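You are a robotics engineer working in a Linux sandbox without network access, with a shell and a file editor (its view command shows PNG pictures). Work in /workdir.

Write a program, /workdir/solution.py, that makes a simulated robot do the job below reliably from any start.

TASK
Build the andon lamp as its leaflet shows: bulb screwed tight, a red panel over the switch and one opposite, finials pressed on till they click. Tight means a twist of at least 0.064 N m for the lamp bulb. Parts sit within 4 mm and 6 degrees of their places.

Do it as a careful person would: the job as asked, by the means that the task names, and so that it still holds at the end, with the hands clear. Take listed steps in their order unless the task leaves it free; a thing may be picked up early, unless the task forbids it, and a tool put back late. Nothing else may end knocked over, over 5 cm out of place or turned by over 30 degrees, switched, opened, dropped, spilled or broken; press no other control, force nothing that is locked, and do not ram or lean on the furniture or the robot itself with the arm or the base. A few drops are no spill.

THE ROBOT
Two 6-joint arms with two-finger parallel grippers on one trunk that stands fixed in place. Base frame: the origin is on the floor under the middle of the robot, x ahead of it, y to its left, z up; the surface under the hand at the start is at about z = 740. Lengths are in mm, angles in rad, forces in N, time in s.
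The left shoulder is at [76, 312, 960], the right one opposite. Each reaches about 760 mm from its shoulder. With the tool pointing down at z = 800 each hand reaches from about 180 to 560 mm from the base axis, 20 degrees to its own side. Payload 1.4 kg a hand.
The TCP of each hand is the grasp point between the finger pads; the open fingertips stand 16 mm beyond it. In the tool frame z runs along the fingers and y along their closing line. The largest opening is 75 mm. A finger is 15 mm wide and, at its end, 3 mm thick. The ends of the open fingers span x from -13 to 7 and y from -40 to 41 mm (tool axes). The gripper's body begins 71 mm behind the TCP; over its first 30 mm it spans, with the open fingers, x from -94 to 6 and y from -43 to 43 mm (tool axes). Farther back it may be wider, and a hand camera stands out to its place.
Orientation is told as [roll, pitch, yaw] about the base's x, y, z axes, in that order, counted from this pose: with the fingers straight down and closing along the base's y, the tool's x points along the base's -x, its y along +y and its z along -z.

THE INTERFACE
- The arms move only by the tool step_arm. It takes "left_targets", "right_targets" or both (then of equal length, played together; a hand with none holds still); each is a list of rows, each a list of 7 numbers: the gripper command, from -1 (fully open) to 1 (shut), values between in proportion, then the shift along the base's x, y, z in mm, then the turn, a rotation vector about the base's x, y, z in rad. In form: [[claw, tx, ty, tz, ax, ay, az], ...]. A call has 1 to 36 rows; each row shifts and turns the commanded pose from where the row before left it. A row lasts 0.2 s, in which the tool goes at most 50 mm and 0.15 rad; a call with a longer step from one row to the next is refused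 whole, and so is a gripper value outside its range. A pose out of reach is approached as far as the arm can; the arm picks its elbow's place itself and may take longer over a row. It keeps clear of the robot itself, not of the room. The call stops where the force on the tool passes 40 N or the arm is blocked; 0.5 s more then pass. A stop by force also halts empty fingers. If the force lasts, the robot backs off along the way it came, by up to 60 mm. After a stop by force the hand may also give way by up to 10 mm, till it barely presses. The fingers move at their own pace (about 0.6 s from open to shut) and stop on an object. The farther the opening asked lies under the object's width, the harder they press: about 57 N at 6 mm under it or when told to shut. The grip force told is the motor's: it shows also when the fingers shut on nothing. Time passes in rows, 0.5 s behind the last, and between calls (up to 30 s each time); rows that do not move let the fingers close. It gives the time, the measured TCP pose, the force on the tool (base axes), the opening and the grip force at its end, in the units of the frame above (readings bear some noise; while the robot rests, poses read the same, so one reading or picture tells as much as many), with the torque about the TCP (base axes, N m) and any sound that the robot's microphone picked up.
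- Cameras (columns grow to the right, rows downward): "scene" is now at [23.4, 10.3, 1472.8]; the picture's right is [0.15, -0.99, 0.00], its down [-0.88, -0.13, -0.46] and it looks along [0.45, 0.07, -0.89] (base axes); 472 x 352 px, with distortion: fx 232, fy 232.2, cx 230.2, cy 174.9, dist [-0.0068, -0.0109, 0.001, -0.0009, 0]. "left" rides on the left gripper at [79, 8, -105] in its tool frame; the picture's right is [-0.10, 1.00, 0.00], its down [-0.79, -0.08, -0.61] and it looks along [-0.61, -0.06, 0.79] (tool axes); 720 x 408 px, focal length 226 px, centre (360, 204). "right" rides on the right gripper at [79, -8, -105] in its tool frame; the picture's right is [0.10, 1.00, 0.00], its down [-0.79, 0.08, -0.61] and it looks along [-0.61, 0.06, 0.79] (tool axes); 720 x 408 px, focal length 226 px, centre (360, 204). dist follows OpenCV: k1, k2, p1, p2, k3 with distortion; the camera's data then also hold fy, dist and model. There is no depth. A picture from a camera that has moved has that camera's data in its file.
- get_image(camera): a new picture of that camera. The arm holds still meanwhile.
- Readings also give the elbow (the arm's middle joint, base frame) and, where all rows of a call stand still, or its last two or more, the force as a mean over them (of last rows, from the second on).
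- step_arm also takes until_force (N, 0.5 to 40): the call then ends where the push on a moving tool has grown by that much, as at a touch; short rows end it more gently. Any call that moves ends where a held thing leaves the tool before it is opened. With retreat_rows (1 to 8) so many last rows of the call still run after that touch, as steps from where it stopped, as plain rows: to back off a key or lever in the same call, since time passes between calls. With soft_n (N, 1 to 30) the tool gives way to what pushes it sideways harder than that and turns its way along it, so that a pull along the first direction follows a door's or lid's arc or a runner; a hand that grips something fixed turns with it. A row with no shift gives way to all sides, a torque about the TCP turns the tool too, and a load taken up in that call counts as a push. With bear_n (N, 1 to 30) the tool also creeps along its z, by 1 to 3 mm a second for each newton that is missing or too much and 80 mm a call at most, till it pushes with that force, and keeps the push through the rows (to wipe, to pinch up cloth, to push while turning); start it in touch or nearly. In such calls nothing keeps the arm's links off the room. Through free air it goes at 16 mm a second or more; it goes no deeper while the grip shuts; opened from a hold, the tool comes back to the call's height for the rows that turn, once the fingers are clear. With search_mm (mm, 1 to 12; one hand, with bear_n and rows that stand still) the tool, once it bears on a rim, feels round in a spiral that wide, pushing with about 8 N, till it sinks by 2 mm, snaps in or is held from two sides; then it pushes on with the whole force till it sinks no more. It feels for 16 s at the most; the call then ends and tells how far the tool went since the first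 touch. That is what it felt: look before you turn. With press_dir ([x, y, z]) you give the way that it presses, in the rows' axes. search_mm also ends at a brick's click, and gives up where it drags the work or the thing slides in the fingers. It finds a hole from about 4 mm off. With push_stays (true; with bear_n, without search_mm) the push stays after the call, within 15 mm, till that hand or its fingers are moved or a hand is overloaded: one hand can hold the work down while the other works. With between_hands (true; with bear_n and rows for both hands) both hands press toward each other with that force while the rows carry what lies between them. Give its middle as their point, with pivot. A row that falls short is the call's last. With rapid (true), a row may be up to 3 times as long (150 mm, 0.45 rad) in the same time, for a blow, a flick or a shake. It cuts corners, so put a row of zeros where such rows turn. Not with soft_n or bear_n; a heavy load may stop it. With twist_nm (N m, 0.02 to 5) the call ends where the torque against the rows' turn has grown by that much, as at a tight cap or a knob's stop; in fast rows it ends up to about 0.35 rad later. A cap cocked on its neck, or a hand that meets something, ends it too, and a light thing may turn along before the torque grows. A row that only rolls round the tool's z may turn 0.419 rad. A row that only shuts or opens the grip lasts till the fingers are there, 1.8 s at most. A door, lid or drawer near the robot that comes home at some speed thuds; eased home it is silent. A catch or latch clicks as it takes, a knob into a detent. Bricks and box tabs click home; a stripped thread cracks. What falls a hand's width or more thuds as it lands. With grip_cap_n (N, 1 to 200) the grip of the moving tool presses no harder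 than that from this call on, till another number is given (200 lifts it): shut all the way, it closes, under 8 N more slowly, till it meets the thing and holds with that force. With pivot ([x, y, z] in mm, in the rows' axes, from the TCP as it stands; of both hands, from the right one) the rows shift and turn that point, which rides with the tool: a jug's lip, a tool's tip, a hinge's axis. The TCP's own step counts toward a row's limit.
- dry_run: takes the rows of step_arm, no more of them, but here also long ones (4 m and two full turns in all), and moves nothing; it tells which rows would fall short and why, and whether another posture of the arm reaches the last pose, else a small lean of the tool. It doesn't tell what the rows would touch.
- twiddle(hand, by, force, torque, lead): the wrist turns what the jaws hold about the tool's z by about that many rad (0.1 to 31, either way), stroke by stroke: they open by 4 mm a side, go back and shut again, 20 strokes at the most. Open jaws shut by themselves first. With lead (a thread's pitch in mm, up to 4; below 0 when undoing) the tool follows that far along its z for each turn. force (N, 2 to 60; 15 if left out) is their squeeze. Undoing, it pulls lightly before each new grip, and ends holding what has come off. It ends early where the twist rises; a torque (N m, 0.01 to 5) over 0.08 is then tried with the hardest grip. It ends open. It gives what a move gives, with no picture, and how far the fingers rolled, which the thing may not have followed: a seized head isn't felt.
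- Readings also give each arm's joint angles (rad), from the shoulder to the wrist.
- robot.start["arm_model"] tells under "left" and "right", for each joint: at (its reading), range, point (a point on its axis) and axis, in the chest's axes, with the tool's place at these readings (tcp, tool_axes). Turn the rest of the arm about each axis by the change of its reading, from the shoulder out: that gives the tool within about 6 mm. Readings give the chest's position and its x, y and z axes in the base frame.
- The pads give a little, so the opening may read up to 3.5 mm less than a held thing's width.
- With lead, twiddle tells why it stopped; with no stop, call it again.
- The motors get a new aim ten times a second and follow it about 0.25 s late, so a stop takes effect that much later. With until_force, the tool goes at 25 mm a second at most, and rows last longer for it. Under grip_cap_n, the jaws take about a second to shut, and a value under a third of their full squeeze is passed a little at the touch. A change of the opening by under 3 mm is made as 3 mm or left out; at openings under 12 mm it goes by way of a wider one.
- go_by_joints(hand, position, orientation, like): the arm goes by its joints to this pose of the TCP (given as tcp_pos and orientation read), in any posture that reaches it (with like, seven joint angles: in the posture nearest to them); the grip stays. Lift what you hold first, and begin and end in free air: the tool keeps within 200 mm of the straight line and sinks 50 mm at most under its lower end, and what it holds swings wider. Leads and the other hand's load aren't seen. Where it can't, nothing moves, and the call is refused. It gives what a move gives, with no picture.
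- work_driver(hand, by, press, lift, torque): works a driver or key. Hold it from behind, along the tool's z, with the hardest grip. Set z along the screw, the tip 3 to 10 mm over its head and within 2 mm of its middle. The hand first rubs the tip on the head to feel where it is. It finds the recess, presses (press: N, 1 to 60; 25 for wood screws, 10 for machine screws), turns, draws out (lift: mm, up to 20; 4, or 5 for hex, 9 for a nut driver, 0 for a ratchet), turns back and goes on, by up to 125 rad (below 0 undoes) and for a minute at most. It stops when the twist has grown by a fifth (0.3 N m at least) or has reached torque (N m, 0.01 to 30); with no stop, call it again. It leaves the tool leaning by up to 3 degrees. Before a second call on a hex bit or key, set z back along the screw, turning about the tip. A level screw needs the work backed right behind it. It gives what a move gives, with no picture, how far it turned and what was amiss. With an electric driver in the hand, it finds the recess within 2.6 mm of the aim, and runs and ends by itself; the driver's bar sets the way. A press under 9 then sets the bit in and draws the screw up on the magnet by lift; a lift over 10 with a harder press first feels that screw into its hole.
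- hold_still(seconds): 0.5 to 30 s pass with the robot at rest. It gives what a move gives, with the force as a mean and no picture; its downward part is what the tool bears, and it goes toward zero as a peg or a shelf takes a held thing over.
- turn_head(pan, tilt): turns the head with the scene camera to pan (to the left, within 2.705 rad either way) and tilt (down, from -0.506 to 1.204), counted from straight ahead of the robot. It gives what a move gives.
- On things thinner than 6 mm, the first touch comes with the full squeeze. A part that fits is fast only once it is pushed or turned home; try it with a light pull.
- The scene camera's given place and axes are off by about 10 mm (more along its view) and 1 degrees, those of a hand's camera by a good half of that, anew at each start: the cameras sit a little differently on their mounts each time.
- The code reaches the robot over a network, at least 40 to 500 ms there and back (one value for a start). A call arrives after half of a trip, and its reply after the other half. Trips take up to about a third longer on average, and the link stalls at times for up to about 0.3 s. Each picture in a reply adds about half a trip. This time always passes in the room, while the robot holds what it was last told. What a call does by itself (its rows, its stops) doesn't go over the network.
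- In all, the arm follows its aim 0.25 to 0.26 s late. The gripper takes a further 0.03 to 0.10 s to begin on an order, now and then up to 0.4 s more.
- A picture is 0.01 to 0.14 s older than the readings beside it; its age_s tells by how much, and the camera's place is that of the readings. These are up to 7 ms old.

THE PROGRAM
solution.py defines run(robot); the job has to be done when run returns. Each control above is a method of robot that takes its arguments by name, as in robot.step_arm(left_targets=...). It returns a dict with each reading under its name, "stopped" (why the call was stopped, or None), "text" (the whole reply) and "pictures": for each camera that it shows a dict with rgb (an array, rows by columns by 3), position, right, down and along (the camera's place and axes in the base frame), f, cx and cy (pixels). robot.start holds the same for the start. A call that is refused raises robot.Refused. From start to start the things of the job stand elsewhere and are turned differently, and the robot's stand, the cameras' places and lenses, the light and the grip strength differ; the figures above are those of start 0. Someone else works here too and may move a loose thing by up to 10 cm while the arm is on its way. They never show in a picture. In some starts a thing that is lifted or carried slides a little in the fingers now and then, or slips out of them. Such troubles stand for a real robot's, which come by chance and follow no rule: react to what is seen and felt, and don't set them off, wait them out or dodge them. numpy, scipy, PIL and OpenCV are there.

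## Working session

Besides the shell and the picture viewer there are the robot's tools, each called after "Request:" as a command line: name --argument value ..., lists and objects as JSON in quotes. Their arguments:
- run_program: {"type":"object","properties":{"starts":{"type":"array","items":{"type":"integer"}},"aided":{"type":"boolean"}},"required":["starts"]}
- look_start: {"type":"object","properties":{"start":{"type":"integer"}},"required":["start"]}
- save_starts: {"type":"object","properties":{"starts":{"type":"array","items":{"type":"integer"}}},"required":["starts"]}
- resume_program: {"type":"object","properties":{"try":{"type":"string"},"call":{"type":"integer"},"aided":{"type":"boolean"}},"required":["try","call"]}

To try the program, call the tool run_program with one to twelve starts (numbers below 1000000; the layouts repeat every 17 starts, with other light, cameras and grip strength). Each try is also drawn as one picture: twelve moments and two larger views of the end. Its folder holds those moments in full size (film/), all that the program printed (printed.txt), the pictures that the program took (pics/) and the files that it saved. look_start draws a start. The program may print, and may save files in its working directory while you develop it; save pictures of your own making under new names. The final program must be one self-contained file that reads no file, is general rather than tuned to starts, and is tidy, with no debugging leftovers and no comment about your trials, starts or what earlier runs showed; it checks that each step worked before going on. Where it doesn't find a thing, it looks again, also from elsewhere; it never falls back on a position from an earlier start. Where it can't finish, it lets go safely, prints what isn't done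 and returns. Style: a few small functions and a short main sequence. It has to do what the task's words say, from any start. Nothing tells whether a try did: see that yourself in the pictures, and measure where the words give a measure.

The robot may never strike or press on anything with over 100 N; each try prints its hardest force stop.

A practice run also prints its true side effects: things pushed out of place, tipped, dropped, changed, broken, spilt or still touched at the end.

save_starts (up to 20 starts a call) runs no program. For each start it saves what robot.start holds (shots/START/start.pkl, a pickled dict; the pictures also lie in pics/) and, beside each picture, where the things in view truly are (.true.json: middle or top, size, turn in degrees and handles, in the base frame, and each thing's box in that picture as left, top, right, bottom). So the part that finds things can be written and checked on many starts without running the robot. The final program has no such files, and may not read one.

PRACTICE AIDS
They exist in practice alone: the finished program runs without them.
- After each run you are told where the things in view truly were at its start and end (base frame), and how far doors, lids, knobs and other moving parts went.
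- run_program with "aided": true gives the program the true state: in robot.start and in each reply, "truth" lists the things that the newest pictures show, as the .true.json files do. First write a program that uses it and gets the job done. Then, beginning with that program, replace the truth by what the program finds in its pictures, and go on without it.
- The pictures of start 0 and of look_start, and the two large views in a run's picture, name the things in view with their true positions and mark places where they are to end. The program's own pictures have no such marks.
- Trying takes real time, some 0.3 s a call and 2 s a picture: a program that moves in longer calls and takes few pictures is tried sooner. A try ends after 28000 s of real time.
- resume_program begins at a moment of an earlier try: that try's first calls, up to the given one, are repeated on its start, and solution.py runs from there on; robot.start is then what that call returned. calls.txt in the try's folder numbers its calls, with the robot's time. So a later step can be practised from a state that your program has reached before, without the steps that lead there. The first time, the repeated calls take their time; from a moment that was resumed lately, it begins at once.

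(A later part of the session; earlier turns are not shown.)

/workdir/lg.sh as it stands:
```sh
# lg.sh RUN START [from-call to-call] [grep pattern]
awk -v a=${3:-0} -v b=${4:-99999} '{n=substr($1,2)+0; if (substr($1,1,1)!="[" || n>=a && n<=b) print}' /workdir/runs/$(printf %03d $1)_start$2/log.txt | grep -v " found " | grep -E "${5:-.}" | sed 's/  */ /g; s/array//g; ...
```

```bash
cd /workdir && W=170 ./lg.sh 34 117 0 9999 | grep -A75 "== holder" | head -90
```

```text
[98] == holder [0 0] call 98 t=456 cpu=228
[98] move holder left 1.2 [-197.8 -182.8 15.2] to [-0.6 -0.4 45.2] None [0 0] 26.0
[100] seen 0.6 564 [0.1 0.1 0.3 -10.8 -26.8 -1.7]
[102] short [0.3 -1.1 1.1 -1.4 -1.8 -1.2] [0 1.3 -0.2]
[103] at grasp [0.1 -0.4 0.4 -3.1 -0.4 2.7] [-0.7 0.7 0.1] (([-0.2, 0.7, -0.4]), -60.0, 0)
[104] shut 25.3 26.5 59.7 [0 -0.7 0.5 -5.3 -0.9 2.6] [0.3 -0.3 -0.5]
[107] grasp False 0.57 0.62 680 [0.2 0.3 0.5 3.4 -4.2 3.3] [-0.1 0.1 1.3 23.9 -15.4 5.2]
[107] over 0.57 (np.float64(0.75), 861) [3.8 0.2 3.9 -12.6 -5.4 6.1] lamp [-0.6 -0.3 0.2] seat [0 0] [] (([0.4, 0.6, 0.1]), -1.0, 2)
[109] near [-0.2 0.6 -0.8 1.9 2.1 5.8] [-2.6 -2.6 -0]
[110] work [1.7 1.6 -3.5 9.5 -4.2 3.6] [-0 -0 -3] [-0.8 -0.2 1.2] [0 0 -2] 
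[111] work [0.2 0.1 -1.9 2.6 -1.4 -1] [-0 -0 -3] [0 -0.1 2.9] [6 -4 3] 
[113] setback: the holder does not go in
[113] move holder left 3.7 [-0 0.1 11] to [-0.6 -0.3 45.2] None [180 0] 25.0
[115] grasp False 0.54 0.55 689 [-0.2 0.2 -0.7 2.8 -0.9 0.5] [0.2 0.1 -1.2 4.3 -1.8 1.8]
[115] over 0.63 (np.float64(0.73), 924) [1.4 -1.2 0.2 -7.7 -12.2 1.9] lamp [-0.7 0 1.3] seat [0 0] [] (([1.1, -1.3, -2.6]), -90.0, 2)
[117] near [2.6 -0.5 1.9 -3.4 -8.4 2.3] [2.6 2.6 -0]
[118] work [2 -1.5 2.8 -8.3 -7.7 -1.7] [-0 -0 -3] [-0.7 -0.5 4.6] [-9 -9 2] 
[119] work [-0.7 -0.6 -5.7 -4.7 -0.3 -2] [-0 -0 -3] [-3 2.3 0.6] [-2 -1 4] 
[122] back [-1 -0.5 -6.6 2.2 5 -1]
[123] check 0.58 0.55 463 [0.4 -0 0.2 0.2 -2.3 -1] 0.69 447 [0.4 -0.9 0.1 -28 -21.5 0.2] (([0.2, 0.1, -0.2]), -90.0, 0)
[123] == bulb [0 0] call 123 t=530 cpu=239
[123] move bulb left 3.0 [-184.2 -303 16.2] to [-0.2 -0.1 78.7] None [45 45] 32.0
[125] seen 0.7 238 [2.8 0 -0.3 -13.5 1.6 -22.7]
[127] short [1.6 1.5 -0 5.2 5.6 -2.1] [0.5 -0.4 -0.1]
[128] at grasp [-0.3 -0.7 -1.7 0.5 -0.1 0.5] [-0.2 0.3 -0.7] (([0.5, -1 , 0.1]), -9.0, 90)
[129] shut 30.9 32.0 16.5 [-0.3 -0.8 -1.5 -0.5 0 1.5] [-0.3 -0.3 0.7]
[132] grasp False 0.59 0.39 409 [0.2 0 0.2 0.8 0.5 0.3] [-0.6 -0 -4.9 -116.8 195.8 4.7]
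[132] over 0.6 (np.float64(0.8), 561) [0.8 1.8 -0.5 -5.2 -16.6 13.6] lamp [-0.3 -0 0.8] seat [0 0] [] (([0.1, -0.1, -1.5]), -140.0, 1)
[133] near [-0.2 -0.9 -0.4 -0.9 1.2 1.1] [2.6 -2.6 -0]
[134] work [-4.5 1.4 -8 4.9 33 -4.2] [-0 -0 -3] [0.2 -0.1 0.6] [2 1 -1] 
[135] work [-1.8 -0.9 -8.7 -20.6 14.5 1.1] [-0 -0 -3] [0.3 0.4 0.4] [-6 -7 2] 
[136] work [-0.3 -0.6 4.5 -0.9 -7.7 3] [-0 -0 -0.5] [-1.8 1.4 2.9] [-8 15 -2] 
[137] work [-0.4 -1.8 2 -2.5 -5 -0.9] [-0 -0 -5.5] [-0.3 -0.4 6.9] [7 12 0] 
[140] back [2.3 2.2 0.8 8.6 -10.6 4.3]
[141] check 0.61 0.38 359 [0.8 0.6 0.8 -0.8 1.4 0.1] 0.45 381 [0.3 0.4 4.8 50.7 -80.8 -1.3] (([0.3, 1.2, 0.3]), -140.0, 0)
[143] check 0.51 0.38 610 [0.8 0.6 0.9 -0.6 1.3 0.2] 0.42 643 [0.8 0.8 1.6 9.4 -10 2.9] (([0.4, 1.2, 0.3]), -140.0, 0)
[145] check 0.52 0.24 609 [0.4 0.2 0.2 -0.3 0.1 0.1] 0.29 622 [0.4 1 1.7 -4.2 -2.5 3.3] (([0.3, 1.2, 0.3]), -140.0, 0)
[145] setback: the bulb does not sit in its seat
[147] examined bulb [0 1 80] [(np.float64(0.49), 199)] (([0., 1., 81]), None, 0, 0, np.float64(0.4), np.float64(0.24), (([-0.2, 0.4, -1.8]), -140.0, 0))
[149] examined bulb [0 1 81] [(np.float64(0.49), 199), (np.float64(0.67), 179)] (([0., 1., 80]), None, 0, 1, np.float64(0.39), np.float64(0.23), (([-0.2, 0.3, -1.3]), -14
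[151] examined bulb [0 1 80] [(np.float64(0.49), 200), (np.float64(0.67), 179), (np.float64(0.53), 208)] (([0., 1., 80]), None, 0, 1, np.float64(0.41), np.float64(0.25), 
[154] examined bulb [0 1 80] [(np.float64(0.49), 200), (np.float64(0.67), 179), (np.float64(0.53), 208), (np.float64(0.62), 181)] (([0., 1., 79]), None, 0, 0, np.float64(
[154] move bulb left 1.2 [0.3 0.7 79.5] to [-0.3 -0.1 78.7] None [0 0] 32.0
[157] seen 0.44 354 [0.2 -0.1 0.3 2.7 2.3 -0.3]
[158] short [-2.5 1.8 -1.4 3.6 8.6 -2] [-0.3 0.4 -0.7]
[159] at grasp [-1 -0.2 0.9 -0.1 -0.4 -2] [0.5 0.5 0] (([-0.6, 0.4, -0.8]), -140.0, 0)
[160] shut 30.8 32.0 16.2 [0 -1.2 1.9 -4.9 -1.8 -4] [2.1 -2.5 -0.2]
[163] grasp False 0.29 0.35 417 [0.1 0.1 -0.2 1.5 0.8 0.3] [-0 0.3 -6.7 -212.5 -2.3 -0.6]
[163] over 0.59 (np.float64(0.45), 902) [-1.9 -0.4 0.3 5.9 -0.6 -3.3] lamp [-0.4 -0.1 1.8] seat [0 0] [] (([0.5, -0.2, 0.3]), -169.0, 1)
[165] near [0.7 0.4 -0.5 1.5 -2.6 -2.5] [2.6 2.6 -0]
[166] work [-0.5 -1.3 -3.7 -10.4 4.2 -0.7] [-0 -0 -3] [-0.1 -1.4 3.3] [-2 11 2] 
[167] work [-3.6 -2.9 -4.3 -8.6 4 2.3] [-0 -0 -3] [-0.6 -0.6 1.6] [-1 -3 3] 
[168] work [-0.4 -0.6 8.6 1.2 -5.7 3.3] [-0 -0 -0.5] [-3 2 3.3] [6 6 0] 
[169] work [-0.8 -1.3 7.4 -3.8 -7.5 -1.6] [-0 -0 -5.5] [0 0.8 7.9] [9 18 -2] 
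[171] setback: the bulb does not go in
[171] move bulb left 3.6 [1.4 0.4 13.7] to [-0.4 -0.1 78.7] None [180 0] 31.0
[173] grasp False 0.28 0.27 438 [0.1 0.8 -0.7 -3.1 2.1 0.1] [0.1 0.6 -7.9 -218.4 1.8 -0.6]
[173] over 0.6 (np.float64(0.48), 1097) [-0.8 -0.4 0.2 5.2 -1.9 -0.3] lamp [-0.5 -0.5 3] seat [0 0] [] (([-0.3, -0.9, -1.8]), -169.0, 0)
[175] near [0 -0.2 0.4 -2 -1.1 2.8] [2.6 -2.6 -0]
[176] work [0.1 -2.2 -2.6 -7.9 -0.9 -6.1] [-0 -0 -3] [2.5 -1.6 1.7] [4 8 0] 
[177] work [-1.8 0.3 -2.4 0.7 5.7 -3.8] [-0 -0 -3] [-0.6 -0.1 2.7] [5 -3 3] 
[179] setback: the bulb does not go in
[179] move bulb left 6.6 [1.9 0.6 11.6] to [-0.5 -0.5 78.7] None [180 0] 31.0
[181] grasp False 0.24 0.25 462 [0 1.8 -1.1 -4.1 3.1 0.1] [0.4 1.1 -8.6 -238.8 8.6 -2.1]
[181] over 0.58 (np.float64(0.49), 1108) [-0.8 -1.1 1.4 -0.4 -2.6 1.3] lamp [-1.2 -0.6 0.7] seat [0 0] [] (([0.4, -1.5, -4.6]), -169.0, 0)
[182] near [1.2 -0.7 -0.7 -3.2 -3.1 -1.2] [-2.6 -2.6 -0]
[183] work [-0.6 0.9 1 -0.2 -3.3 3.8] [-0 -0 -3] [-4.2 3 0.1] [2 -3 1] 
[184] work [0.5 -0 -3.8 3.5 -4.5 0.7] [-0 -0 -3] [-2.8 2.7 0.9] [0 3 -8] 
[185] work [0.6 0.6 9.4 -2.4 -14.2 0.8] [-0 -0 -0.5] [1.6 -0.6 3.5] [3 19 0] 
[186] work [0.6 0.5 8.1 -4.4 -10.2 -3.2] [-0 -0 -5.5] [0.5 -0.9 8.2] [5 25 -2] 
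[188] setback: the bulb does not go in
[188] move bulb left 9.6 [2.9 0.7 12.9] to [-1.2 -0.6 78.7] None [180 0] 31.0
[190] grasp False 0.26 0.33 450 [0 1.6 -0.9 -5.3 1.6 0.1] [-0.3 -0.4 -3.7 -122.6 1.6 -0.1]
[190] over 0.6 (np.float64(0.48), 1066) [2 -1.4 -1.5 -1.4 0.2 -5] lamp [-0.6 -0.4 0.4] seat [0 0] [] (([-0.4, -2 , -3.5]), -169.0, 1)
[192] near [-0.9 -0.6 -0.9 -3.5 -1.7 -7.5] [2.6 -2.6 -0]
[193] work [0.1 -0 0.2 -1.4 0.8 7.1] [-0 -0 -3] [0.7 -1.6 2.1] [4 4 1] 
```

```bash
cd /workdir && ls && wc -l src/*.py
```

```text
__pycache__
body.pkl
bundle.py
close
cset.py
dat.py
dbg.py
det
dev.py
dset.py
e1.py
e2.py
ed.py
ex.py
finials.pkl
grip.pkl
held
hooks.py
ins.sh
kin.py
lay.py
lg.sh
lv.py
mk.py
mont.py
pics
pl.py
rec.py
refusals.pkl
runs
scene.pkl
shots
solution.py
src
src_c10
src_c11
src_c14
src_c7
src_c8
src_c9
start0
t1.py
t10.py
t11.py
t12.py
t13.py
t14.py
t15.py
t16.py
t17.py
t18.py
t19.py
t2.py
t20.py
t21.py
t22.py
t23.py
t24.py
t25.py
t26.py
t27.py
t28.py
t29.py
t3.py
t30.py
t31.py
t32.py
t33.py
t34.py
t35.py
t36.py
t37.py
t38.py
t39.py
t4.py
t40.py
t41.py
t42.py
t43.py
t44.py
t45.py
t46.py
t47.py
t48.py
t49.py
t5.py
t50.py
t51.py
t52.py
t53.py
t54.py
t55.py
t56.py
t57.py
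t58.py
t59.py
t6.py
t60.py
t61.py
t62.py
t63.py
t64.py
t65.py
t66.py
t67.py
t68.py
t69.py
t7.py
t70.py
t71.py
t72.py
t73.py
t74.py
t75.py
t76.py
t77.py
t78.py
t79.py
t8.py
t80.py
t81.py
t82.py
t83.py
t84.py
t85.py
t86.py
t87.py
t88.py
t89.py
t9.py
t90.py
t91.py
toy.py
v
x1.py
x10.py
x2.py
x3.py
x4.py
x5.py
x6.py
x7.py
x8.py
x9.py
   141 src/a_geometry.py
    93 src/b_parts.py
   262 src/c_vision.py
    49 src/d_kinematics.py
   232 src/e_arm.py
   149 src/f_room.py
   220 src/g_bench.py
    56 src/h_find.py
   229 src/i_detect.py
   221 src/j_plan.py
    62 src/k_seats.py
   146 src/l_survey.py
   474 src/m_handle.py
   130 src/p_job.py
    18 src/z_main.py
  2482 total
```

```bash
cd /workdir && cat src/m_handle.py
```

```text
# ---------------------------------------------------------------- taking and setting down

STILL, FINGER_GIVE = np.zeros(3), 5.0
JUST_TAKEN = np.array([0.8, 0.3, 0.8, 0.01, 0.012, 0.01])
SLIPPED = np.array([2, 0.5, 1.5, 0.02, 0.12, 0.02])
EDGE_ON = np.array([0.8, 0.3, 0.8, 0.01, 0.005, 0.01])
LET_GO = np.array([3, 3, 5, 0.12, 0.12, 0.05])
HOME = np.array([0.4, 0.4, 0.5, 0.005, 0.005, 0.01])
ROCKING = np.array([[0, 68, 0], [-68, 0, 0], 0 * Z, X, Y, 0 * Z]) * 0.008
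WOBBLY = ROCKING @ ROCKING.T + np.diag(STANDING ** 2) / 2


def nearest_alike(kind, T, other):
    poses = T @ spin(2, np.arange(0, 2 * np.pi, 0.02)) if kind in ROUND else alike(kind, T)
    poses = np.r_[poses, poses @ UPSIDE_DOWN] if kind in REVERSIBLE else poses
    return poses[(poses[:, :3, :3] * other[:3, :3]).sum((1, 2)).argmax()]


def confirm(bench, arm, part):
    """Corrects the pose of a thing by a picture from where the hand begins its approach."""
    if part is bench.base:
        if bench.look(arm).lamp_amiss:
            raise Setback("the base is not where it was")
        return
    before = part.pose  #dbg
    bench.look(arm, [part])
    print("  seen", round(part.share, 2), round(part.length), mm(gap(before, part.pose)))  #dbg
    if part.share < 0.42 and part.length > 40 and part.unseen < 2:
        part.doubted, part.unseen = True, part.unseen + 1
        raise Setback(f"the {part.kind} is not where it was")


def close_in(arm, tool):
    """Brings the open fingers round a thing, leading the aim by what they fall short; tells whether they got there."""
    arm.glide(tool, shake=True)
    goal = arm.aim
    for tolerance in (1.5, 3, 4.5):
        if tolerance < norm(gap(tool, arm.tool)[:3]) < 12:
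            print("  short", mm(gap(tool, arm.tool)), arm.force)  #dbg
            arm.play(arm.aim + 0.7 * (goal - arm.q) + np.r_[SHAKE[-1:], SHAKE])
    there = norm(gap(tool, arm.tool)[:3]) < 6
    arm.aim = arm.q if there else arm.aim
    return there


def grip(bench, move):
    """Comes to a thing along the fingers, and shuts them on it; gives the pose that the tool was to have."""
    arm, hold, part = move.arm, move.hold, move.part
    if move.cost == np.inf:
        raise Setback("no grasp reaches the part")
    arm.claw = claw_for(hold["width"] + SPARE)
    back = slid(-hold["approach"], Z)
    bench.travel(arm, arm.reachable(part.pose @ hold["tool"] @ back))
    confirm(bench, arm, part)
    tool = part.pose @ hold["tool"]
    shift = norm(gap(arm.tool, tool @ back)[:3])
    if shift > 30:
        raise Setback(f"the {part.kind} has moved")
    if shift > 2:
        arm.settle(tool @ back, tries=1)
    try:
        if not close_in(arm, tool):
            raise Setback(f"the fingers do not get round the {part.kind}")
        print("  at grasp", mm(gap(tool, arm.tool)), arm.force, true(part.kind, part.pose[:3, 3]))  #dbg
        arm.set_fingers(0, grip_cap_n=15 if part.kind == "bulb" else 200)
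        print("  shut", arm.width, hold["width"], arm.reply[arm.name + "_gripper_force"], mm(gap(tool, arm.tool)), arm.force)  #dbg
        if not max(hold["narrow"] - 3.8, 1.2) < arm.width < hold["width"] + 2.5:
            raise Setback(f"the fingers missed the {part.kind}")
    except Setback:
        part.doubted = part is not bench.base
        arm.balked.append(arm.angles(tool)[0])
        let_go(arm, hold)
        raise
    return tool


def take(bench, move):
    """Picks a part up with the grasp of a move."""
    arm, part, tool = move.arm, move.part, grip(bench, move)
    offset, lift = (inv(arm.tool) @ tool)[:3, 3] * [1, 0, 1], part.lift
    arm.way_back = Move(0, part, arm, move.hold, part.pose)
    part.pose, part.cover = pose(offset) @ inv(move.hold["tool"]), np.diag(SEEN_TWICE ** 2)
    part.landmark, part.lift, part.unseen, part.balks = False, LIFT, 0, 9 * (move.hold["width"] > move.hold["narrow"])
    arm.held, arm.taken, arm.approach, arm.grip = part, part.pose, move.hold["approach"], arm.width
    arm.glide(raised(arm.tool, lift + 8))


def let_go(arm, hold):
    """Takes the strain off the hand, opens it and draws it back."""
    arm.play([(arm.aim + arm.q) / 2, arm.q])
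    arm.set_fingers(hold["width"] + SPARE)
    if arm.held:
        arm.held.pose, arm.held = arm.tool @ arm.held.pose, None
    tool, back = arm.tool, hold["approach"] + 4
    arm.feel(tool, tool[:3, 3], [(0, STILL, STILL, Z), (3 + int(back / 9), -back * tool[:3, 2], STILL, 1.3 * Z)])
    print("  back", mm(gap(tool @ slid(-back, Z), arm.tool)))  #dbg


def grasp_fit(bench, arm, view, spread, swing=0.0, sunk=0.0):
    """The held part fitted to a picture; it may have swung about the pads or sunk between them by about so much."""
    tool = arm.tool
    T, hinge = raised(tool @ arm.taken, -sunk / 2), tool[:3, 1]
    ways = np.c_[block_diag(tool[:3, :3], tool[:3, :3]) * spread, sunk * np.r_[Z, STILL],
                 swing * np.r_[np.cross(hinge, T[:3, 3] - apply(tool, 9 * Z)), hinge]]
    return fitted(arm.held.kind, T, ways @ ways.T, [view], bench.bodies())


def check_grasp(bench, arm, view):
    """Finds where the held part sits in the fingers now."""
    part, fit = arm.held, functools.partial(grasp_fit, bench, arm, view)
    if "panel" in part.kind:
        swing = 0.08 * (part.balks > 1)
        firm, slipped = fit(EDGE_ON, swing), fit(EDGE_ON, swing, 4)
        moved = (firm.pose - slipped.pose)[2, 3] > 3.2 and slipped.share > firm.share - 0.03
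        if max(firm.share, slipped.share) < 0.45:
            slipped = fit(EDGE_ON, 0.5, 4)
            moved = slipped.share > firm.share + 0.15
    else:
        swing, firm, slipped = 0, fit(JUST_TAKEN), fit(SLIPPED, sunk=4)
        moved = slipped.share > max(firm.share + 0.1, 0.4)
    print("  grasp", moved, round(firm.share, 2), round(slipped.share, 2), round(firm.length), mm(gap(arm.tool @ arm.taken, firm.pose)), mm(gap(arm.tool @ arm.taken, slipped.pose)))  #dbg
    part.pose = inv(arm.tool) @ (slipped if moved else firm).pose
    arm.taken = part.pose if moved or swing else arm.taken


def put_down(bench, move):
    """Sets the held part down on the board."""
    arm, part = move.arm, move.part
    bench.travel(arm, arm.reachable(raised(move.goal, LIFT) @ inv(part.pose)))
    check_grasp(bench, arm, bench.look(arm))
    arm.glide(raised(move.goal, -2) @ inv(part.pose), shake=True)
    let_go(arm, move.hold)
    if move.rest is not None:
        part.pose, part.rest, part.doubted = move.ends, move.rest, True


def slide_base(bench, goal):
    """Pinches the wall of the battery pocket, and slides the bare base over the board."""
    move = best_move(bench, bench.base, first_holds(bench, bench.base), goal[None], 0)
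    arm, _ = move.arm, grip(bench, move)
    tool, middle, aim, moved = arm.tool, bench.base.pose[:3, 3], STILL, np.eye(4)
    end = goal[:3, 3] + FINGER_GIVE * unit(goal[:3, 3] - middle)
    try:
        for _ in range(4):
            left = (end - apply(moved, middle)) * [1, 1, 0]
            if norm(left) > 3:
                arm.feel(tool, tool[:3, 3], [(0, aim, STILL, -Z), (4 + int(norm(left) / 3), aim + left, STILL, -Z),
                                             (4, aim + left, STILL, -Z)])
                aim, step = aim + left, gap(tool, arm.tool) * [1, 1, 0, 0, 0, 1]
                moved = nudged(tool, step) @ inv(tool)
                print("  slid", mm(gap(tool, arm.tool)), arm.force, arm.width)  #dbg
    finally:
        bench.move_lamp(moved)
        bench.lamp_cover = bench.lamp_cover + np.diag(NUDGED ** 2) * 6
        let_go(arm, move.hold)
    bench.look(arm)
    print("  base", mm(twist(moved))[[0, 1, 5]], mm(twist(bench.base.pose))[[0, 1, 5]])  #dbg


# ---------------------------------------------------------------- putting parts in

def line_up(bench, arm, seat, goal):
    """Brings the held part just over its seat, by the pictures; gives the pose in which it is seated."""
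    part, posts = arm.held, [post.part for post in seat.posts]
    height = seat.entry + HOVER
    target = nearest_alike(part.kind, seat.pose, goal)
    bench.travel(arm, arm.reachable(pose(seat.aside()) @ raised(target, height) @ inv(part.pose)))
    for _ in range(4):
        view = bench.look(arm, posts)
        if view.lamp_amiss:
            raise Setback("the lamp is not where it was")
        check_grasp(bench, arm, view)
        target = nearest_alike(part.kind, seat.pose, goal)
        miss = gap(arm.tool @ part.pose, raised(target, height))
        print("  over", round(view.quality, 2), view.lamp, mm(miss), "lamp", mm(twist(bench.base.pose))[[0, 1, 5]], "seat", (seat.pose - bench.base.pose @ seat.local)[:2, 3], [round(float(p.share), 2) for p in posts], true(part.kind, (arm.tool @ part.pose)[:3, 3]))  #dbg
        if norm(miss[:2]) < 6 and norm(miss[2:] * [1, 150, 150, 150]) < 8:
            return target
        if norm(miss[:2]) > 30:
            break
        arm.settle(raised(target, height) @ inv(part.pose), tries=1)
    raise Setback(f"the {part.kind} does not come into line with its seat")


def height_over(arm, target):
    return (arm.tool @ arm.held.pose - target)[2, 3]


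def way_in(arm, seat, mouth):
    """The corner with which the held part leads into the mouth of its seat, and the turn that dips that corner."""
    tool, foot = mouth @ inv(arm.held.pose), foot_of(arm.held, mouth)
    leads = np.array([(a, b, 0) for a, b in CORNERS]) * (seat.slopes > 0)
    axes = seat.base.pose[:3, :3].T
    leans = np.cross(Z, (leads * seat.slopes) @ axes)
    reach = arm.angles(np.array([pose(foot, lean) @ pose(-foot) @ tool for lean in leans]))[1]
    pick = (reach.clip(None, 0.08) + RANDOM.uniform(0, 0.04, 4)).argmax()
    return leads[pick] @ axes, leans[pick]


def poise(arm, mouth, shift, lean):
    """Holds the part a little over the pose in which it first touches the mouth of its seat, and gives that pose."""
    foot = foot_of(arm.held, mouth)
    rim = pose(foot + shift, lean) @ pose(-foot) @ mouth
    arm.settle(raised(rim, 9) @ inv(arm.held.pose), 1.5)
    print("  near", mm(gap(raised(rim, 9), arm.tool @ arm.held.pose)), shift)  #dbg
    return rim


def work(arm, T, steps):
    """Works the held part through steps about the pose T; gives how high above that pose it ends."""
    arm.feel(T @ inv(arm.held.pose), foot_of(arm.held, T), steps)
    print("  work", mm(gap(T, arm.tool @ arm.held.pose)), steps[-1][3], arm.force, arm.torque * 100, said(arm.reply))  #dbg
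    return height_over(arm, T)


def into_hole(arm, seat, mouth):
    """Sets a part on the rim of its hole, takes its height in the fingers from that touch, and sweeps a corner in."""
    part, (lead, lean) = arm.held, way_in(arm, seat, mouth)
    back = -lead * (3.8 if seat.kind == "post" else 2.6)
    height = work(arm, poise(arm, mouth, back, lean), [(0, 9 * Z, STILL, STILL), (6, -2 * Z, STILL, STILL),
                                                       (5, -2 * Z, STILL, -3 * Z), (3, -2 * Z, STILL, -3 * Z)])
    slip = inv(arm.tool) @ raised(arm.tool, min(-height, 3))
    part.pose, arm.taken = slip @ part.pose, slip @ arm.taken
    return work(arm, mouth, [(0, back - Z, lean, -3 * Z), (10, lead - Z, lean, lead - 3 * Z),
                             (6, -2 * Z, STILL, 0.5 * lead - 3 * Z), (8, -4 * Z, STILL, -3 * Z)]) < -3.5


def into_grooves(arm, seat, mouth):
    """Dips a panel's near corner, and wags it across the groove till it drops; then the far corner likewise."""
    again = arm.held.balks > 2
    mouth = pose(RANDOM.normal(0, 1.2) * again * mouth[:3, 1]) @ mouth
    lead, wag = -mouth[:3, 0] * np.sign(mouth[:3, 0] @ arm.tool[:3, :3] @ [0.3, 0, 1]), mouth[:3, 1]
    back, lean = -1.3 * lead, 0.07 * np.cross(Z, lead)
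    poise(arm, mouth, back, lean)
    steps = [(0, back + 9 * Z, lean, STILL), (6, back - Z, lean, STILL), (3, back - Z + 3 * wag, lean, -0.5 * Z),
             (5, back - Z - 3 * wag, lean, -0.8 * Z), (3, -Z, lean, 0.3 * lead - 0.8 * Z),
             (4, lead - Z + 2.5 * wag, 0.7 * lean, 0.7 * lead - Z),
             (5, lead - Z - 2.5 * wag, 0.3 * lean, 0.7 * lead - 1.5 * Z),
             (5, 2 * wag - Z, STILL, 0.3 * lead - 2 * Z), (5, -2 * Z, STILL, -2 * Z)]
    deeper = [(0, -2 * Z, STILL, -2 * Z), (7, -15 * Z, STILL, -Z), (4, -15 * Z, STILL, -Z)]
    height = work(arm, mouth, steps)
    return height < (3 if again else -4) and work(arm, mouth, deeper) < max(-10, height - 6)


def onto_pins(arm, seat, mouth):
    """Lowers a rail or a finial onto the pins, whose tips lead it."""
    poise(arm, mouth, STILL, STILL)
    steps = [(0, 9 * Z, STILL, STILL), (6, -Z, STILL, STILL), (5, -Z, STILL, STILL), (5, -7 * Z, STILL, STILL),
             (4, -11 * Z, STILL, -Z), (6, -min(15, seat.entry + 3) * Z, STILL, -Z)]
    return work(arm, mouth, steps) < -min(7.5, seat.entry - 3)


def slide_down(arm, target, drop):
    """Wiggles the held part down its seat till it is this high above it, or sinks no more."""
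    sway, push = 1.5 * target[:3, 0] * ("panel" in arm.held.kind), 0.5
    while push < 6 and height_over(arm, target) > drop + 0.5:
        before = height_over(arm, target)
        heights = np.linspace(before, max(before - 15 if before < 55 else 45, drop - 2), 5)
        rows, sides = 2 + int(before - heights[-1]) // 16, np.array([0, 1, -1, 1, -1]) * (before < 55)
        steps = [(rows * (k > 0), heights[k] * Z, STILL, sides[k] * sway - push * Z) for k in range(5)]
        after = work(arm, target, steps + [(4, heights[-1] * Z, STILL, -push * Z)])
        push += 2 * (after > heights[-1] + 3) + 3 * (after > before - 1)


def is_in(arm, seat, target, drop):
    """Whether the held part has sunk deep enough to be let go, and a panel has stayed in line with its grooves."""
    off = gap(target, arm.tool @ arm.held.pose)[:3]
    if "panel" in seat.kind:
        return off[2] < drop + 11 and abs(off @ target[:3, 1]) < 5
    return off[2] < min(drop + seat.entry / 2, seat.entry - 3)


@contextlib.contextmanager
def through_stops(arm):
    """Lets the work go on after the arm was stopped, unless it has lost what it held."""
    try:
        yield
    except Setback:
        if arm.lost_hold():
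            raise


def back_out(arm, seat, target, over):
    """Lifts the held part straight out of its seat, or else back to the joint angles over it; tells if it came free."""
    with through_stops(arm):
        arm.play([arm.q])
        for pull in (0, 2, 4):
            height = height_over(arm, target)
            top = max(height, seat.entry + HOVER)
            arm.feel(raised(arm.tool, -height), foot_of(arm.held, target),
                     [(0, height * Z, STILL, STILL), (6 + int(top - height) // 5, top * Z, STILL, pull * Z)])
            if height_over(arm, target) > seat.entry + 3:
                return True
    with through_stops(arm):
        arm.move([over], shake=False)
    return height_over(arm, target) > seat.entry


def check_seat(bench, arm, seat, part):
    """Looks whether a part that was let go sits in its seat, from more sides as long as that isn't plain."""
    left, part.pose = part.pose, nearest_alike(part.kind, seat.pose, part.pose)
    part.rest, part.seated = None, True
    views = [bench.look(arm)]
    for last in (False, False, True):
        home, amiss = (fitted(part.kind, T, spread, views[-2:], bench.bodies([part]))
                       for T, spread in ((part.pose, HOME), (left, LET_GO)))
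        off = gap(nearest_alike(part.kind, part.pose, amiss.pose), amiss.pose)
        margin = 0.15 if norm(off[:3]) < 16 else 0.04
        astray = amiss.share > max(home.share + margin, 0.55) and (norm(off[:3]) > 3.5 or norm(off[3:]) > 0.1)
        print("  check", round(views[-1].quality, 2), round(home.share, 2), round(home.length), mm(gap(part.pose, home.pose)), round(amiss.share, 2), round(amiss.length), mm(off), true(part.kind, part.pose[:3, 3]))  #dbg
        if not astray and (max(home.share, amiss.share) > 0.3 if last else home.share > 0.5 and home.length > 50):
            seat.part, part.landmark = part, part.kind == "post"
            part.cover = WOBBLY if part.landmark else part.cover
            return
        views += [] if last else close_view(bench, part, views)
    part.pose, part.seated, part.doubted, part.lift = amiss.pose, False, True, max(LIFT, seat.entry + HOVER)
    raise Setback(f"the {part.kind} does not sit in its seat")


def put_in(bench, seat, move):
    """Sets the held part into its seat."""
    arm, part, drop = move.arm, move.part, (move.goal - seat.pose)[2, 3]
    enter = into_grooves if "panel" in seat.kind else onto_pins if seat.posts else into_hole
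    part.balks += 1
    target, over = line_up(bench, arm, seat, move.goal), arm.q
    bench.lamp_cover = bench.lamp_cover + np.diag(NUDGED ** 2)
    with through_stops(arm):
        if enter(arm, seat, raised(target, seat.entry)):
            slide_down(arm, target, drop)
    if not is_in(arm, seat, target, drop) and back_out(arm, seat, target, over):
        raise Setback(f"the {part.kind} does not go in")
    let_go(arm, move.hold)
    check_seat(bench, arm, seat, part)


# ---------------------------------------------------------------- pressing a finial on

def is_fast(bench, seat):
    """Whether the part in a seat is made fast; for a finial, the last snap or pop that was heard tells."""
    for arm in bench.arms:
        sounds, arm.heard = re.findall("snap|pop", arm.heard), ""
        if sounds and seat.kind == "finial":
            seat.fast = sounds[-1] == "snap"
    return seat.fast


def pressing_move(bench, finial):
    """A pinch low on a finial in which an arm can press hard."""
    options = []
    for arm in bench.arms:
        holds = grasps("finial")[grasps("finial")["middle"][:, 2] < 0]
        q, reach = arm.angles(finial.pose @ holds["tool"])
        holds = holds[reach > 0]
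        holds["price"] += (38 - arm.strength(q[reach > 0])).clip(0)
        options += [(arm, holds)] * bool(len(holds))
    return best_move(bench, finial, options, finial.pose[None], 0)


def bear_down(arm, tool, foot, last, push, sway=0.0):
    """Goes over from one downward push to another, swaying sideways by some newtons; gives the push that is kept.

    None is kept if the robot has dropped an aim that led too far.
    """
    sunk = (arm.tool - tool)[2, 3] * Z
    sways = [(2, sunk, STILL, sway * way - push * Z) for way in (X, Y, -X, -Y, STILL) if sway]
    arm.feel(tool, foot, [(0, sunk, STILL, -last * Z), (5 + int(abs(push - last) / 3), sunk, STILL, -push * Z)] + sways)
    print("  press", round(push), mm(gap(tool, arm.tool)), arm.force, arm.width, said(arm.reply))  #dbg
    if arm.force[2] > push - 14:
        return push
    arm.aim = arm.q
    return 0


def press_finial(bench, seat):
    """Pinches a finial that sits on its pin, and presses ever harder till it snaps on.

    One that is too stiff for the arms at this post is given up for another.
    """
    if seat.presses > 1 and any(part.kind == "finial" and part not in seat.spurned for part in bench.loose()):
        return seat.spurn()
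    move = pressing_move(bench, seat.part)
    arm, _ = move.arm, grip(bench, move)
    tool, foot, push, again = arm.tool, foot_of(seat.part, seat.part.pose), 0, min(seat.presses, 2)
    bench.lamp_cover, seat.presses = bench.lamp_cover + np.diag(NUDGED ** 2), seat.presses + 1
    print("  pressing", arm.name, round(move.cost, 1), np.degrees(np.arccos(-tool[2, 2])).round(), arm.strength(arm.q[None])[0])  #dbg
    try:
        for harder in np.linspace(6, arm.strength(arm.q[None])[0].clip(12, 32) + 1.5 * again, 10):
            if not is_fast(bench, seat) and norm(gap(tool, arm.tool)[:3]) < 20:
                push = bear_down(arm, tool, foot, push, harder, 1.5 * again)
        if push > 26:
            push = bear_down(arm, tool, foot, push, push - 3)
        if push:
            bear_down(arm, tool, foot, push, 3)
    finally:
        let_go(arm, move.hold)
    if not is_fast(bench, seat):
        arm.balked.append(arm.angles(tool)[0])
        raise Setback("the finial does not snap on")


# ---------------------------------------------------------------- screwing the bulb in

BULB_WIDTH, BULB_SQUEEZE, BULB_TWIST, PITCH, BULB_DOWN = 32, 12, 0.1, 2.7, RECESS_FLOOR + 41


def longest_stroke(bench, middle):
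    """The arm that can turn farthest round the bulb, the pose at which it begins, and the angle."""
    angles, strokes = np.linspace(0, -4 * np.pi, 145), []
    obstacles = bench.obstacles(thing for thing in bench.things if thing.kind == "bulb")
    for arm, tilt in itertools.product(bench.arms, np.linspace(-0.9, 0.9, 9)):
        tools = pose(middle) @ spin(2, angles) @ spin(1, tilt) @ TOOL_DOWN @ slid(-8, Z)
        q, reach = arm.angles(np.stack([tools, tools @ slid(-45, Z)]))
        room = arm_clearance(arm, q[0], obstacles, BULB_WIDTH + SPARE)
        good = (reach[0] > 0.06) & (room > 4) & np.r_[True, abs(np.diff(q[0], axis=0)).max(1) < 0.3]
        for first in np.flatnonzero(good[:72] & (reach[1, :72] > 0.02)):
            count = np.r_[good[first:first + 28], False].argmin()
            worth = -angles[count - 1] - abs(tilt) + 2 * reach[0, first:first + count].min().clip(None, 0.2)
            strokes.append((worth, arm, tools[first], -angles[count - 1]))
    if not strokes:
        raise Setback("no hand can turn the bulb")
    return max(strokes, key=lambda stroke: stroke[0])[1:]


def turn_stroke(arm, tool, middle, angle):
    """Turns the bulb by one stroke, pressing it down meanwhile; tells how far, and whether the twist stopped it."""
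    rows, push, tight = 4 + int(angle / 0.1), -6 * Z, False
    arm.set_fingers(0, grip_cap_n=BULB_SQUEEZE)
    try:
        if abs(arm.width - BULB_WIDTH) > 4:
            raise Setback("the fingers missed the bulb")
        arm.feel(tool, middle, [(0, STILL, STILL, STILL), (4, STILL, STILL, push)])
        arm.feel(tool, middle, [(0, STILL, STILL, push), (rows, STILL, -angle * Z, push)], twist_nm=BULB_TWIST)
        arm.feel(tool, middle, [(0, STILL, -angle * Z, push), (4, STILL, -angle * Z, -Z)])
    except Setback:
        tight = "torque grew" in (arm.reply["stopped"] or "")
        if not tight:
            raise
    finally:
        print("  stroke", tight, mm(gap(tool, arm.tool)), arm.width, arm.force, arm.torque * 100, said(arm.reply)[:60])  #dbg
        arm.set_fingers(BULB_WIDTH + SPARE + 6)
    arm.move([arm.aim])
    turned = (1 - gap(tool, arm.tool)[5]) % (2 * np.pi) - 1
    arm.feel(tool, middle, [(0, STILL, -turned * Z, STILL), (5 + int(turned / 0.13), STILL, STILL, STILL),
                            (5, STILL, STILL, STILL)])
    return turned, tight


def screw_bulb(bench, seat):
    """Screws the bulb in by strokes, till it is down its thread and the twist has stopped two strokes running."""
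    bulb = seat.part
    arm, tool, angle = longest_stroke(bench, apply(bulb.pose, 7 * Z))
    print("  strokes", arm.name, angle, tool[2, 2])  #dbg
    tool, stops = pose(-bulb.pose[:3, 3]) @ tool, 0
    arm.claw = claw_for(BULB_WIDTH + SPARE)
    bench.travel(arm, arm.reachable(pose(bulb.pose[:3, 3]) @ tool @ slid(-45, Z)))
    if bench.look(arm).lamp_amiss:
        raise Setback("the lamp is not where it was")
    arm.glide(pose(bulb.pose[:3, 3]) @ tool, shake=True)
    try:
        for _ in range(int(30 / angle) + 3):
            turned, tight = turn_stroke(arm, pose(bulb.pose[:3, 3]) @ tool, apply(bulb.pose, 7 * Z), angle)
            sunk = min(turned * PITCH / (2 * np.pi), bulb.pose[2, 3] - BULB_DOWN)
            bulb.pose, stops = raised(bulb.pose, -sunk), (stops + 1) * tight
            bench.lamp_cover = bench.lamp_cover + np.diag(NUDGED ** 2)
            bench.look(arm)
            print("  bulb", round(turned, 2), bulb.pose[2, 3].round(1), mm(twist(bench.base.pose))[[0, 1, 5]], true("bulb", 0 * Z), true("holder", 0 * Z))  #dbg
            seat.fast = stops > 1 and turned < 0.5 and bulb.pose[2, 3] < BULB_DOWN + PITCH
            if seat.fast:
                return
    finally:
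        bulb.doubted = not seat.fast
        arm.glide(pose(bulb.pose[:3, 3]) @ tool @ slid(-45, Z))
    raise Setback("the bulb does not get tight")
```

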